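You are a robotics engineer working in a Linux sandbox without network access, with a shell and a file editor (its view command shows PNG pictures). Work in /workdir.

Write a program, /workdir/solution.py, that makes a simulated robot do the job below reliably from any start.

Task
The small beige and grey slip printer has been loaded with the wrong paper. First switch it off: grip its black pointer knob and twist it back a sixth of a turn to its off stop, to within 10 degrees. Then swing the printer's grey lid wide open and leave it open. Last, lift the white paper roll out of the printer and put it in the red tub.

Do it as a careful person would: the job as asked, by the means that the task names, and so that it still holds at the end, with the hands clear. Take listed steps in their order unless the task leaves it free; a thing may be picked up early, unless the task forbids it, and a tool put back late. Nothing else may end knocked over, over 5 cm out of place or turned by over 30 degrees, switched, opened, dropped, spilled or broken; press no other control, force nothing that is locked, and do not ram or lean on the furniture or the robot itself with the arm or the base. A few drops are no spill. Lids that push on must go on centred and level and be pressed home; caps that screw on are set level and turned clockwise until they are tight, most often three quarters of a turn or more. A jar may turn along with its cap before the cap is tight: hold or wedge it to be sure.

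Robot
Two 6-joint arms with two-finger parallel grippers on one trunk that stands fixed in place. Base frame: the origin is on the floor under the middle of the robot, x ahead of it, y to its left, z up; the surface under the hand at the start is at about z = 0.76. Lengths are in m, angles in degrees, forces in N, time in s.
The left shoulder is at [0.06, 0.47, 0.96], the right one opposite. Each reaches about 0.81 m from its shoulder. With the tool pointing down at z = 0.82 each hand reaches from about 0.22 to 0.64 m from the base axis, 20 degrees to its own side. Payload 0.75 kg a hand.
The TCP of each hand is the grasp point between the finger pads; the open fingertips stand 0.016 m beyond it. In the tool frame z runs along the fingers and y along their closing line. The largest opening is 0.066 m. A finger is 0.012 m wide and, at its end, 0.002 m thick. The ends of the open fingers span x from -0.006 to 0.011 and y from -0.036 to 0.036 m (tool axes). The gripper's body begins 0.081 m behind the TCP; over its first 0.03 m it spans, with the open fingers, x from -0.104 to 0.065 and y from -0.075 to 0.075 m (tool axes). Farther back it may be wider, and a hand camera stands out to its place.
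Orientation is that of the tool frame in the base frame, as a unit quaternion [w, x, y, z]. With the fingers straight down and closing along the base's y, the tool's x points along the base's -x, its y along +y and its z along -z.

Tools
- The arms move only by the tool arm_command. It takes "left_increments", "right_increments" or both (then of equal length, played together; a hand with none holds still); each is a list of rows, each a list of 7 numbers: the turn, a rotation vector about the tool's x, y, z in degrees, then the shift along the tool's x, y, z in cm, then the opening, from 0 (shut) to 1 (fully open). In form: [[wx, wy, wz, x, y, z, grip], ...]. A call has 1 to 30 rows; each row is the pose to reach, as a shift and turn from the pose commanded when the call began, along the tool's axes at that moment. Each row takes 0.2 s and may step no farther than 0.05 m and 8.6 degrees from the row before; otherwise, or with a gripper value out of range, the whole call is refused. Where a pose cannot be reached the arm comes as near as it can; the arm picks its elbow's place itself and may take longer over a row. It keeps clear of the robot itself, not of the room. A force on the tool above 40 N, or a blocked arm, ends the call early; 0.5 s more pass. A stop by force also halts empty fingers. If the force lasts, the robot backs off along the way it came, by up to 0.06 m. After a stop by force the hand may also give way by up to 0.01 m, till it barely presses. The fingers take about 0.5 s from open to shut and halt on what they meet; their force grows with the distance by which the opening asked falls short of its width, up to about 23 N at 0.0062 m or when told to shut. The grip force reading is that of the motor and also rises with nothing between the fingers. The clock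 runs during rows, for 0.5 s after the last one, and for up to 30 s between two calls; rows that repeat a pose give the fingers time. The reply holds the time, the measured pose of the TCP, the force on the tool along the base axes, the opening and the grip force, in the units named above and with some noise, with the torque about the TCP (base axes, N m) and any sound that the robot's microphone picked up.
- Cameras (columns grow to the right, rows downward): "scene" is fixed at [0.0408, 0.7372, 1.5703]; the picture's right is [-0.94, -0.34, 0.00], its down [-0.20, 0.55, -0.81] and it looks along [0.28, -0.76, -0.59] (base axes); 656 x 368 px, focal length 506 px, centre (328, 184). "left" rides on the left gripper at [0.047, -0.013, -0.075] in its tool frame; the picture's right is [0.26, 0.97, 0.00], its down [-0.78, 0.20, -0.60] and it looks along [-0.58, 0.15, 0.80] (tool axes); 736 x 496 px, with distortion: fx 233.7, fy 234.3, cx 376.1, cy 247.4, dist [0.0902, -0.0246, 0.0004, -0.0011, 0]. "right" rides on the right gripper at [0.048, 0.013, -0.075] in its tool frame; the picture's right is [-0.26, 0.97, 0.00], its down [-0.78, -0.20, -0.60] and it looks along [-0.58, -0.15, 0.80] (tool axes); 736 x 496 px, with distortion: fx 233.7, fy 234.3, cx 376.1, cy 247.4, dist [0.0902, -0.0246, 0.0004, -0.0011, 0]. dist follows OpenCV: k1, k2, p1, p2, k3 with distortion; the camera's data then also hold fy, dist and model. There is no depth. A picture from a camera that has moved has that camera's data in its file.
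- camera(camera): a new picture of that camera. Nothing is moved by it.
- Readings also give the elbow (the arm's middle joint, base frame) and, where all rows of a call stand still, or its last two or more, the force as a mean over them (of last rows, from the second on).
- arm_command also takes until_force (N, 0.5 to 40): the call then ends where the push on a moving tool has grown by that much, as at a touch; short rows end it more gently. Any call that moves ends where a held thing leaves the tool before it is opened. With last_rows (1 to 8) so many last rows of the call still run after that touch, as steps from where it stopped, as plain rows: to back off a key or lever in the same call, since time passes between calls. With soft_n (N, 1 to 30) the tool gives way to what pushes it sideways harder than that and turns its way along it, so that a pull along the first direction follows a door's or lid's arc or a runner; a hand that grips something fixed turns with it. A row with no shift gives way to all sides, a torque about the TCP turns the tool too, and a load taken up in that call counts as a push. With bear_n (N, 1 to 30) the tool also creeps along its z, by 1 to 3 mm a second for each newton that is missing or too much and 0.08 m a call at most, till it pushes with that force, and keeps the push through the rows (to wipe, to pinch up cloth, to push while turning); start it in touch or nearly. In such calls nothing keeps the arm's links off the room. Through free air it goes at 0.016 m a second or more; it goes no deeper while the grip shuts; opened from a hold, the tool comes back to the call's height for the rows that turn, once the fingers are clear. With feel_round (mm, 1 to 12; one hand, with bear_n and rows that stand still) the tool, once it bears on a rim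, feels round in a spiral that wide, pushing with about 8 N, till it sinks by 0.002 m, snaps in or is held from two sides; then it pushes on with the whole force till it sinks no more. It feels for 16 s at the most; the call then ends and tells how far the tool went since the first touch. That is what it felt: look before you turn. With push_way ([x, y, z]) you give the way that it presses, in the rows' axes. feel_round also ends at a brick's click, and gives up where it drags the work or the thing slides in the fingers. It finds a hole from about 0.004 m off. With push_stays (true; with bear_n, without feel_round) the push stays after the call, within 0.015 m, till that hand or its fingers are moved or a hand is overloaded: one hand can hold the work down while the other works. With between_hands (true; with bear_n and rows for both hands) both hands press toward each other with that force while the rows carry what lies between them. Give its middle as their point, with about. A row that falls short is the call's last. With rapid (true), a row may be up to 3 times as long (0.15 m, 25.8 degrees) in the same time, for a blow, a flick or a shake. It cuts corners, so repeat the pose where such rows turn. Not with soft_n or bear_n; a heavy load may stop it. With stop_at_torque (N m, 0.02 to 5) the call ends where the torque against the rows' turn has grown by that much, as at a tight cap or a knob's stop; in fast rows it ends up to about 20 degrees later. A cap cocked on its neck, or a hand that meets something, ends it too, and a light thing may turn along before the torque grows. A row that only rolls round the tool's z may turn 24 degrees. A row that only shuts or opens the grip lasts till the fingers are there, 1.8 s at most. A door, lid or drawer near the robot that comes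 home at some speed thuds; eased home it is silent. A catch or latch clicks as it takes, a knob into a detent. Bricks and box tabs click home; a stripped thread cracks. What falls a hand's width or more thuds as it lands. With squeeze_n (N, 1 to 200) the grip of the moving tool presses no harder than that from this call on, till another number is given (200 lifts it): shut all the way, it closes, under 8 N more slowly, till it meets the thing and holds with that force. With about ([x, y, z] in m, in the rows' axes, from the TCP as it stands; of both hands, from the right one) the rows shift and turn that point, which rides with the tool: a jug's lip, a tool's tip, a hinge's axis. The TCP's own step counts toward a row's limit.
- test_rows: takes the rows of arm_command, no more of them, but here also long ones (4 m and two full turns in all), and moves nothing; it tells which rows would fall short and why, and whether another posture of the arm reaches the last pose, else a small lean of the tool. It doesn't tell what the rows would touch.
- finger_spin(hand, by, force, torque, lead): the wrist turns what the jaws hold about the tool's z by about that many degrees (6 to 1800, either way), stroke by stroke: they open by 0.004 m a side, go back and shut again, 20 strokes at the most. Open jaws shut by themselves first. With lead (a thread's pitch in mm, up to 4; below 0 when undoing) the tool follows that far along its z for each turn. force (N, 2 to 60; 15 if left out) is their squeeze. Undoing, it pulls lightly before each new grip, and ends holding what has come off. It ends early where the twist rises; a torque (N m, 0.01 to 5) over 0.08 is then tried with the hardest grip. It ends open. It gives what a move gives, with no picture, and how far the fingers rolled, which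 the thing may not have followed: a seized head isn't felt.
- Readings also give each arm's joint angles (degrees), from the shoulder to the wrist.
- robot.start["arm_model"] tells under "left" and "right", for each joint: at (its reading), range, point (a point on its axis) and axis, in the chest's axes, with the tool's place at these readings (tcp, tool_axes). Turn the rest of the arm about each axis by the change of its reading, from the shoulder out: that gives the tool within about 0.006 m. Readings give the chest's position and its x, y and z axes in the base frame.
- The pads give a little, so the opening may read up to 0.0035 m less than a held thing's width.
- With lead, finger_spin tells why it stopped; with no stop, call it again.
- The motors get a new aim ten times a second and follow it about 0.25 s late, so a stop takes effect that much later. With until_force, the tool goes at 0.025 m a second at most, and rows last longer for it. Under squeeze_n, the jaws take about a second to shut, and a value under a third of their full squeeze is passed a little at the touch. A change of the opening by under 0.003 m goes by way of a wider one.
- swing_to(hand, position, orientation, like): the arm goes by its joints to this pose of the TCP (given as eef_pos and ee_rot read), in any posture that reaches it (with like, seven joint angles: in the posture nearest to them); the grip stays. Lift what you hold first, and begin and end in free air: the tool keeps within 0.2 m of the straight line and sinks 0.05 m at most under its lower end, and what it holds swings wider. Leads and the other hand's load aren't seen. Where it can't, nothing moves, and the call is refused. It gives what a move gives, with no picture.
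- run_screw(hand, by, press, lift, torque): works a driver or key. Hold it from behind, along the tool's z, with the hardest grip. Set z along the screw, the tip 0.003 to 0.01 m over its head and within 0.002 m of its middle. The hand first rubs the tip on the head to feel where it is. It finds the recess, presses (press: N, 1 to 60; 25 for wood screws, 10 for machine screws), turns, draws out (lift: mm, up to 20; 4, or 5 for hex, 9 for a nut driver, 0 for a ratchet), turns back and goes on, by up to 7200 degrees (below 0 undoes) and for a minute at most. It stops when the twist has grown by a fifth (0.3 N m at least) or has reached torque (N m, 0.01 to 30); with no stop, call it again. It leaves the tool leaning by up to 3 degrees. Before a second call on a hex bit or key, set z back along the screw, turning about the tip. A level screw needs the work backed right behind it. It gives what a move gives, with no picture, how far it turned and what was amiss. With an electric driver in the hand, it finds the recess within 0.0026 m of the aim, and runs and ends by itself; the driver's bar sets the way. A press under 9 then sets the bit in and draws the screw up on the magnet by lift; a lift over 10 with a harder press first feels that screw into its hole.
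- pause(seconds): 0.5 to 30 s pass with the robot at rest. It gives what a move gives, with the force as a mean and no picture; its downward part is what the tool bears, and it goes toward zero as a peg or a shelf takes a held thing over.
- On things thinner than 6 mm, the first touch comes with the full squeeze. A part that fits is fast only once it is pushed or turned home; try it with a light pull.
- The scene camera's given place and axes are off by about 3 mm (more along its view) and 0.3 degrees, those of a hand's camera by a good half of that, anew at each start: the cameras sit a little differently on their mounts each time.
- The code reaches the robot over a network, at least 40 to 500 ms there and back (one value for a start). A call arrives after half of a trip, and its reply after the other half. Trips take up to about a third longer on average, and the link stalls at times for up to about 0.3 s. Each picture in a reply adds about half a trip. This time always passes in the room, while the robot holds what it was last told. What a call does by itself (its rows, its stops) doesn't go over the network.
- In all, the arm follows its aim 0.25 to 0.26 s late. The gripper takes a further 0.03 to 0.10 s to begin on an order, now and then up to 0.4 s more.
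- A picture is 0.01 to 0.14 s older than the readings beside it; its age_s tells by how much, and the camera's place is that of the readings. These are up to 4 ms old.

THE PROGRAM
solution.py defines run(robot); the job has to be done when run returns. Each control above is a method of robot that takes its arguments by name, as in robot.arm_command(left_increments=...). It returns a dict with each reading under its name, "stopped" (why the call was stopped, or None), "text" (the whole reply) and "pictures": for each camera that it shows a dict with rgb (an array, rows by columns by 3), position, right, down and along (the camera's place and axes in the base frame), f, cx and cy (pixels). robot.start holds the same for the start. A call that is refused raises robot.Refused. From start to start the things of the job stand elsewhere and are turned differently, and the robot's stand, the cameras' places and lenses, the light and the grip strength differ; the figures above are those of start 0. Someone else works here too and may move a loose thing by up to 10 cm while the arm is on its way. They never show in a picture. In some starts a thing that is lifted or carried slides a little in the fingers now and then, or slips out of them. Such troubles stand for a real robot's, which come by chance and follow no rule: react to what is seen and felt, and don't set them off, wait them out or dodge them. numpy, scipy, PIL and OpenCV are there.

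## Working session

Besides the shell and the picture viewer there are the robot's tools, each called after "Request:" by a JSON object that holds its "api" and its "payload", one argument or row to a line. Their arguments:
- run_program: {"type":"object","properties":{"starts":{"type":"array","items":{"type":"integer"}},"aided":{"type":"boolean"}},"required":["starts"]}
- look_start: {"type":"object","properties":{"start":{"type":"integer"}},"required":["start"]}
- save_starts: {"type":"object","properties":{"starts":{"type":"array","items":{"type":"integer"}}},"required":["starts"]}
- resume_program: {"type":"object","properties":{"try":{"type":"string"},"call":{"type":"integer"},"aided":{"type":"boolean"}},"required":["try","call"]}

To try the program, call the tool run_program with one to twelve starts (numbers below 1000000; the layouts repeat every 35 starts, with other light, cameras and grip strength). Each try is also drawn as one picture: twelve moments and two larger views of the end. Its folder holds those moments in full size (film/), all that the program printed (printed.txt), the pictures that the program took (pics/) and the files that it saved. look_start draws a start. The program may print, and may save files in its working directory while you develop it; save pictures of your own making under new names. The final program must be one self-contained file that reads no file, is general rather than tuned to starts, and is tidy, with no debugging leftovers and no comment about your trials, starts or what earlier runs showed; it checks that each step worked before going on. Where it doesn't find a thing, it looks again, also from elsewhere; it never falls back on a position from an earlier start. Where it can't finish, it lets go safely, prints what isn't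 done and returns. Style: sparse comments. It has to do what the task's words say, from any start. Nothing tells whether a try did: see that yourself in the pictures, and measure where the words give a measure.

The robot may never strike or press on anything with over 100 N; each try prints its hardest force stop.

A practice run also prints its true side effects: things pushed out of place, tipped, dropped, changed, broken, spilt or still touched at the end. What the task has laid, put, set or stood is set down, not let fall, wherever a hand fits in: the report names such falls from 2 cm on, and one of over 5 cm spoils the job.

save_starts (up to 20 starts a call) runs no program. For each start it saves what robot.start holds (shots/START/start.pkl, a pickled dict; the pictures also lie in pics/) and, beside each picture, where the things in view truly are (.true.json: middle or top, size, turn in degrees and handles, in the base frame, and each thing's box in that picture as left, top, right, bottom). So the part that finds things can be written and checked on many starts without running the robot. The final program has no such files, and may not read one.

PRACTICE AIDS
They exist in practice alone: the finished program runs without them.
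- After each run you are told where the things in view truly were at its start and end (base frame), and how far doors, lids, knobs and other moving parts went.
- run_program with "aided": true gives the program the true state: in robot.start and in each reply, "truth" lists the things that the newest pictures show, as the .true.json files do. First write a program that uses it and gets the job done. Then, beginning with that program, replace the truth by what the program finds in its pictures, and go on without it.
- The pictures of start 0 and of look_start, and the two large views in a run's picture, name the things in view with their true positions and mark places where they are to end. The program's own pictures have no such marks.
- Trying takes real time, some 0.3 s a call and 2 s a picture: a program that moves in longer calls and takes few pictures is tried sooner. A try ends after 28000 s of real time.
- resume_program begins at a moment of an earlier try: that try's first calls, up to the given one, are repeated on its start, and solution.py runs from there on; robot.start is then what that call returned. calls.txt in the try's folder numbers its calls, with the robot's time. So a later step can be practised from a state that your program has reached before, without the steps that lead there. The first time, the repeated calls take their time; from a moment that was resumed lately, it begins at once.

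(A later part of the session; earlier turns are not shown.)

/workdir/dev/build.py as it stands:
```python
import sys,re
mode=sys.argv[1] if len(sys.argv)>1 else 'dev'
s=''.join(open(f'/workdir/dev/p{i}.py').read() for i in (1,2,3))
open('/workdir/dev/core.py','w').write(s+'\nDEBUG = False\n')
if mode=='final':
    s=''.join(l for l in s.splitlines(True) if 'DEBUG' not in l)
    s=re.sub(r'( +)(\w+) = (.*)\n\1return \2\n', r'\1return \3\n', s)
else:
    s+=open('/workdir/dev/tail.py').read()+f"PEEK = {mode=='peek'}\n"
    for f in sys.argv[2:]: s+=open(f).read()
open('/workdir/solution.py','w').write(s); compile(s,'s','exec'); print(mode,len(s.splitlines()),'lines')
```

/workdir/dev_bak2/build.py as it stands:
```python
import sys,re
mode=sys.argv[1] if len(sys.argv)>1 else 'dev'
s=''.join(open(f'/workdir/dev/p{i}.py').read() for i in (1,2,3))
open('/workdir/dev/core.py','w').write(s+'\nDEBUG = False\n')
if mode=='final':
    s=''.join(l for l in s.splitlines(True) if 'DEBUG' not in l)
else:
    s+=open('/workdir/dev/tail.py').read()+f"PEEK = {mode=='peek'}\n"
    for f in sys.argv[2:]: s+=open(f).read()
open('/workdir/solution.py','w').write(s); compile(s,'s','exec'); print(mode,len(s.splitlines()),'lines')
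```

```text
truly, at the end (base frame, m): printer power switch middle [0.35, -0.07, 0.851], turned to 60.0 degrees (shut 0.0, open 60.0); printer lid middle [0.446, -0.1, 0.845], turned to -0.0 degrees (shut 0.0, open 100.0); paper roll middle [0.43, -0.1, 0.806], turned -90.0 degrees; rejects tub top [0.312, -0.356, 0.763], turned 165.0 degrees; print key middle [0.35, -0.13, 0.844], slid to -0.0 (shut 0.0, open 0.002); rejects tub middle [0.312, -0.356, 0.785], turned 165.0 degrees; slip printer middle [0.373, -0.1, 0.803], turned -90.0 degrees; dust flap middle [0.485, -0.568, 0.955], turned to 89.3 degrees (shut 0.0, open 150.0); dust flap middle [0.496, -0.57, 0.935], turned to 77.0 degrees (shut 0.0, open 150.0); battery carton middle [0.377, -0.622, 0.954], turned -90.0 degrees; battery carton middle [0.39, -0.625, 0.934], turned -88.0 degrees; dust flap middle [0.502, -0.59, 0.894], turned to 83.3 degrees (shut 0.0, open 150.0); carton lid middle [0.486, -0.621, 0.946], turned to 81.9 degrees (shut 0.0, open 175.0); tuck tongue middle [0.501, -0.621, 0.95], turned to 75.4 degrees (shut -20.0, open 90.0); battery carton middle [0.388, -0.629, 0.893], turned -97.0 degrees; battery carton middle [0.385, -0.641, 0.913], turned -90.0 degrees
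truly, parts that move: printer power switch turns from 0 (shut) to 60 (open) degrees: 60 at the start, 60 to 60 on the way, 60 at the end; printer lid turns from 0 (shut) to 100 (open) degrees: -0 at the start, -0 to -0 on the way, -0 at the end; print key slides from 0 (shut) to 2 (open) mm: -0 at the start, -0 to -0 on the way, -0 at the end; dust flap turns from 0 (shut) to 150 (open) degrees: 89.3 at the start, 89.3 to 89.3 on the way, 89.3 at the end; dust flap turns from 0 (shut) to 150 (open) degrees: 77 at the start, 77 to 77 on the way, 77 at the end; dust flap turns from 0 (shut) to 150 (open) degrees: 83.3 at the start, 83.3 to 83.3 on the way, 83.3 at the end; carton lid turns from 0 (shut) to 175 (open) degrees: 81.9 at the start, 81.9 to 81.9 on the way, 81.9 at the end; tuck tongue turns from -20 (shut) to 90 (open) degrees: 75.4 at the start, 75.4 to 75.4 on the way, 75.4 at the end
Traceback (most recent call last):
  File "solution.py", line 944, in run
    while steps and job.achieve(*steps[0][1:]):
                    ~~~~~~~~~~~^^^^^^^^^^^^^^^
  File "solution.py", line 928, in achieve
    done = self.attempt(is_done)
  File "solution.py", line 920, in attempt
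    return action()
  File "solution.py", line 718, in knob_is_off
    self.knob = pointer_angle(self.look_from(point), self.printer)
                              ~~~~~~~~~~~~~~^^^^^^^
  File "solution.py", line 688, in look_from
    self.locate_printer()
    ~~~~~~~~~~~~~~~~~~~^^
  File "solution.py", line 677, in locate_printer
    self.arm.reach(self.on_printer([-0.03, 0, 0.13], 0, 5))
                   ~~~~~~~~~~~~~~~^^^^^^^^^^^^^^^^^^^^^^^^
  File "solution.py", line 662, in on_printer
    return self.arm.eased(self.printer @ hand(point, yaw, pitch)) @ pose(p=[0, 0, depth])
           ~~~~~~~~~~~~~~~~~~~~~~~~~~~~~~~~~~~~~~~~~~~~~~~~~~~~~~~^~~~~~~~~~~~~~~~~~~~~~~
ValueError: matmul: Input operand 0 does not have enough dimensions (has 0, gufunc core with signature (n?,k),(k,m?)->(n?,m?) requires 1)
```

```bash
cd /workdir && cat dev/p1.py dev/p2.py dev/p3.py | grep -v DEBUG > /tmp/plain.py && echo "--- broken build vs source" && diff /tmp/plain.py solution.py
python - <<'E'
p=open('/workdir/dev/build.py').read()
p=p.replace("re.sub(r'( +)","re.sub(r'(?m)^( +)")
open('/workdir/dev/build.py','w').write(p)
E
python dev/build.py final && echo "--- fixed build vs source" && diff /tmp/plain.py solution.py
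```

```text
--- broken build vs source
542,543c542
<             T = pose(R, tip - R @ tip) @ T
<         return T
---
>             return pose(R, tip - R @ tip) @ T
574,575c573
<         done = self.send(commands + commands[-1:])
<         return done
---
>         return self.send(commands + commands[-1:])
649,650c647
<         view = View(self.robot.camera(camera="scene")["pictures"]["scene"])
<         return view
---
>         return View(self.robot.camera(camera="scene")["pictures"]["scene"])
final 948 lines
--- fixed build vs source
574,575c574
<         done = self.send(commands + commands[-1:])
<         return done
---
>         return self.send(commands + commands[-1:])
649,650c648
<         view = View(self.robot.camera(camera="scene")["pictures"]["scene"])
<         return view
---
>         return View(self.robot.camera(camera="scene")["pictures"]["scene"])
```

Request:
{"api": "run_program", "payload": {
  "starts": [212,213]
}}

```text
start 212: the program ran to its end; ended at 130 s after 78 calls; force stops 0; side effects: none; picture: runs/039_start212/film.png
truly, at the start (base frame, m): printer power switch middle [0.35, -0.02, 0.851], turned to 60.0 degrees (shut 0.0, open 60.0); printer lid middle [0.446, -0.05, 0.845], turned to -0.0 degrees (shut 0.0, open 100.0); paper roll middle [0.43, -0.05, 0.806], turned -90.0 degrees; rejects tub top [0.409, -0.312, 0.763], turned -82.0 degrees; print key middle [0.35, -0.08, 0.844], slid to -0.0 (shut 0.0, open 0.002); slip printer middle [0.373, -0.05, 0.803], turned -90.0 degrees; rejects tub middle [0.409, -0.312, 0.785], turned -82.0 degrees; slip printer plug middle [0.543, 0.135, 0.845], turned -90.0 degrees; slip printer cord middle [0.509, 0.08, 0.772]; barcode reader plug middle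 [0.543, 0.235, 0.845], turned -90.0 degrees; battery carton middle [0.377, -0.572, 0.954], turned -90.0 degrees; battery carton middle [0.39, -0.575, 0.934], turned -88.0 degrees; box of warranty cards middle [0.66, 0.0, 1.32], turned -84.0 degrees
truly, at the end (base frame, m): printer power switch middle [0.35, -0.02, 0.851], turned to 0.0 degrees (shut 0.0, open 60.0); printer lid middle [0.521, -0.05, 0.86], turned to 100.0 degrees (shut 0.0, open 100.0); paper roll middle [0.416, -0.311, 0.797], turned -89.0 degrees; rejects tub top [0.409, -0.312, 0.763], turned -82.0 degrees; print key middle [0.35, -0.08, 0.844], slid to -0.0 (shut 0.0, open 0.002); slip printer middle [0.372, -0.05, 0.803], turned -90.0 degrees; slip printer plug middle [0.543, 0.135, 0.845], turned -90.0 degrees; slip printer cord middle [0.509, 0.08, 0.772]; rejects tub middle [0.409, -0.312, 0.785], turned -82.0 degrees; barcode reader plug middle [0.543, 0.235, 0.845], turned -90.0 degrees; box of warranty cards middle [0.66, 0.0, 1.32], turned -84.0 degrees; barcode reader cord middle [0.504, 0.316, 0.773]
truly, parts that move: printer power switch turns from 0 (shut) to 60 (open) degrees: 60 at the start, -0 to 60 on the way, 0 at the end; printer lid turns from 0 (shut) to 100 (open) degrees: -0 at the start, -0 to 100 on the way, 100 at the end; print key slides from 0 (shut) to 2 (open) mm: -0 at the start, -0 to -0 on the way, -0 at the end; dust flap turns from 0 (shut) to 150 (open) degrees: 77 at the start, 77 to 77 on the way, 77 at the end; dust flap turns from 0 (shut) to 150 (open) degrees: 81 at the start, 81 to 81 on the way, 81 at the end; carton lid turns from 0 (shut) to 175 (open) degrees: 81.9 at the start, 81.9 to 81.9 on the way, 81.9 at the end; tuck tongue turns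 from -20 (shut) to 90 (open) degrees: 75.4 at the start, 75.4 to 75.4 on the way, 75.4 at the end; carton lid turns from 0 (shut) to 175 (open) degrees: 84.3 at the start, 84.3 to 84.3 on the way, 84.3 at the end
Done.

start 213: the program ran to its end; ended at 103 s after 74 calls; force stops 0; side effects: none; picture: runs/039_start213/film.png
truly, at the start (base frame, m): printer power switch middle [0.35, -0.12, 0.851], turned to 60.0 degrees (shut 0.0, open 60.0); printer lid middle [0.446, -0.15, 0.845], turned to -0.0 degrees (shut 0.0, open 100.0); paper roll middle [0.43, -0.15, 0.806], turned -90.0 degrees; rejects tub top [0.387, -0.349, 0.763], turned 120.0 degrees; print key middle [0.35, -0.18, 0.844], slid to -0.0 (shut 0.0, open 0.002); rejects tub middle [0.387, -0.349, 0.785], turned 120.0 degrees; battery carton middle [0.377, -0.672, 0.954], turned -90.0 degrees; box of anti-static bags middle [0.67, 0.3, 1.325], turned -82.0 degrees; slip printer middle [0.373, -0.15, 0.803], turned -90.0 degrees
truly, at the end (base frame, m): printer power switch middle [0.349, -0.121, 0.851], turned to 0.0 degrees (shut 0.0, open 60.0); printer lid middle [0.521, -0.149, 0.86], turned to 100.0 degrees (shut 0.0, open 100.0); paper roll middle [0.391, -0.353, 0.797], turned -89.0 degrees; rejects tub top [0.387, -0.349, 0.763], turned 120.0 degrees; print key middle [0.35, -0.181, 0.844], slid to -0.0 (shut 0.0, open 0.002); slip printer middle [0.372, -0.151, 0.803], turned -89.0 degrees; rejects tub middle [0.387, -0.349, 0.785], turned 120.0 degrees; slip printer plug middle [0.543, 0.035, 0.845], turned -90.0 degrees; slip printer cord middle [0.508, -0.019, 0.772]; barcode reader plug middle [0.543, 0.135, 0.845], turned -90.0 degrees;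 box of anti-static bags middle [0.67, 0.3, 1.325], turned -82.0 degrees; box of warranty cards middle [0.66, -0.1, 1.32], turned -84.0 degrees; barcode reader cord middle [0.504, 0.216, 0.773]
truly, parts that move: printer power switch turns from 0 (shut) to 60 (open) degrees: 60 at the start, -0 to 60 on the way, 0 at the end; printer lid turns from 0 (shut) to 100 (open) degrees: -0 at the start, -0 to 100 on the way, 100 at the end; print key slides from 0 (shut) to 2 (open) mm: -0 at the start, -0 to -0 on the way, -0 at the end; dust flap turns from 0 (shut) to 150 (open) degrees: 77 at the start, 77 to 77 on the way, 77 at the end; dust flap turns from 0 (shut) to 150 (open) degrees: 81 at the start, 81 to 81 on the way, 81 at the end; carton lid turns from 0 (shut) to 175 (open) degrees: 81.9 at the start, 81.9 to 81.9 on the way, 81.9 at the end; dust flap turns from 0 (shut) to 150 (open) degrees: 89.3 at the start, 89.3 to 89.3 on the way, 89.3 at the end; dust flap turns from 0 (shut) to 150 (open) degrees: 89.7 at the start, 89.7 to 89.7 on the way, 89.7 at the end
Done.
```

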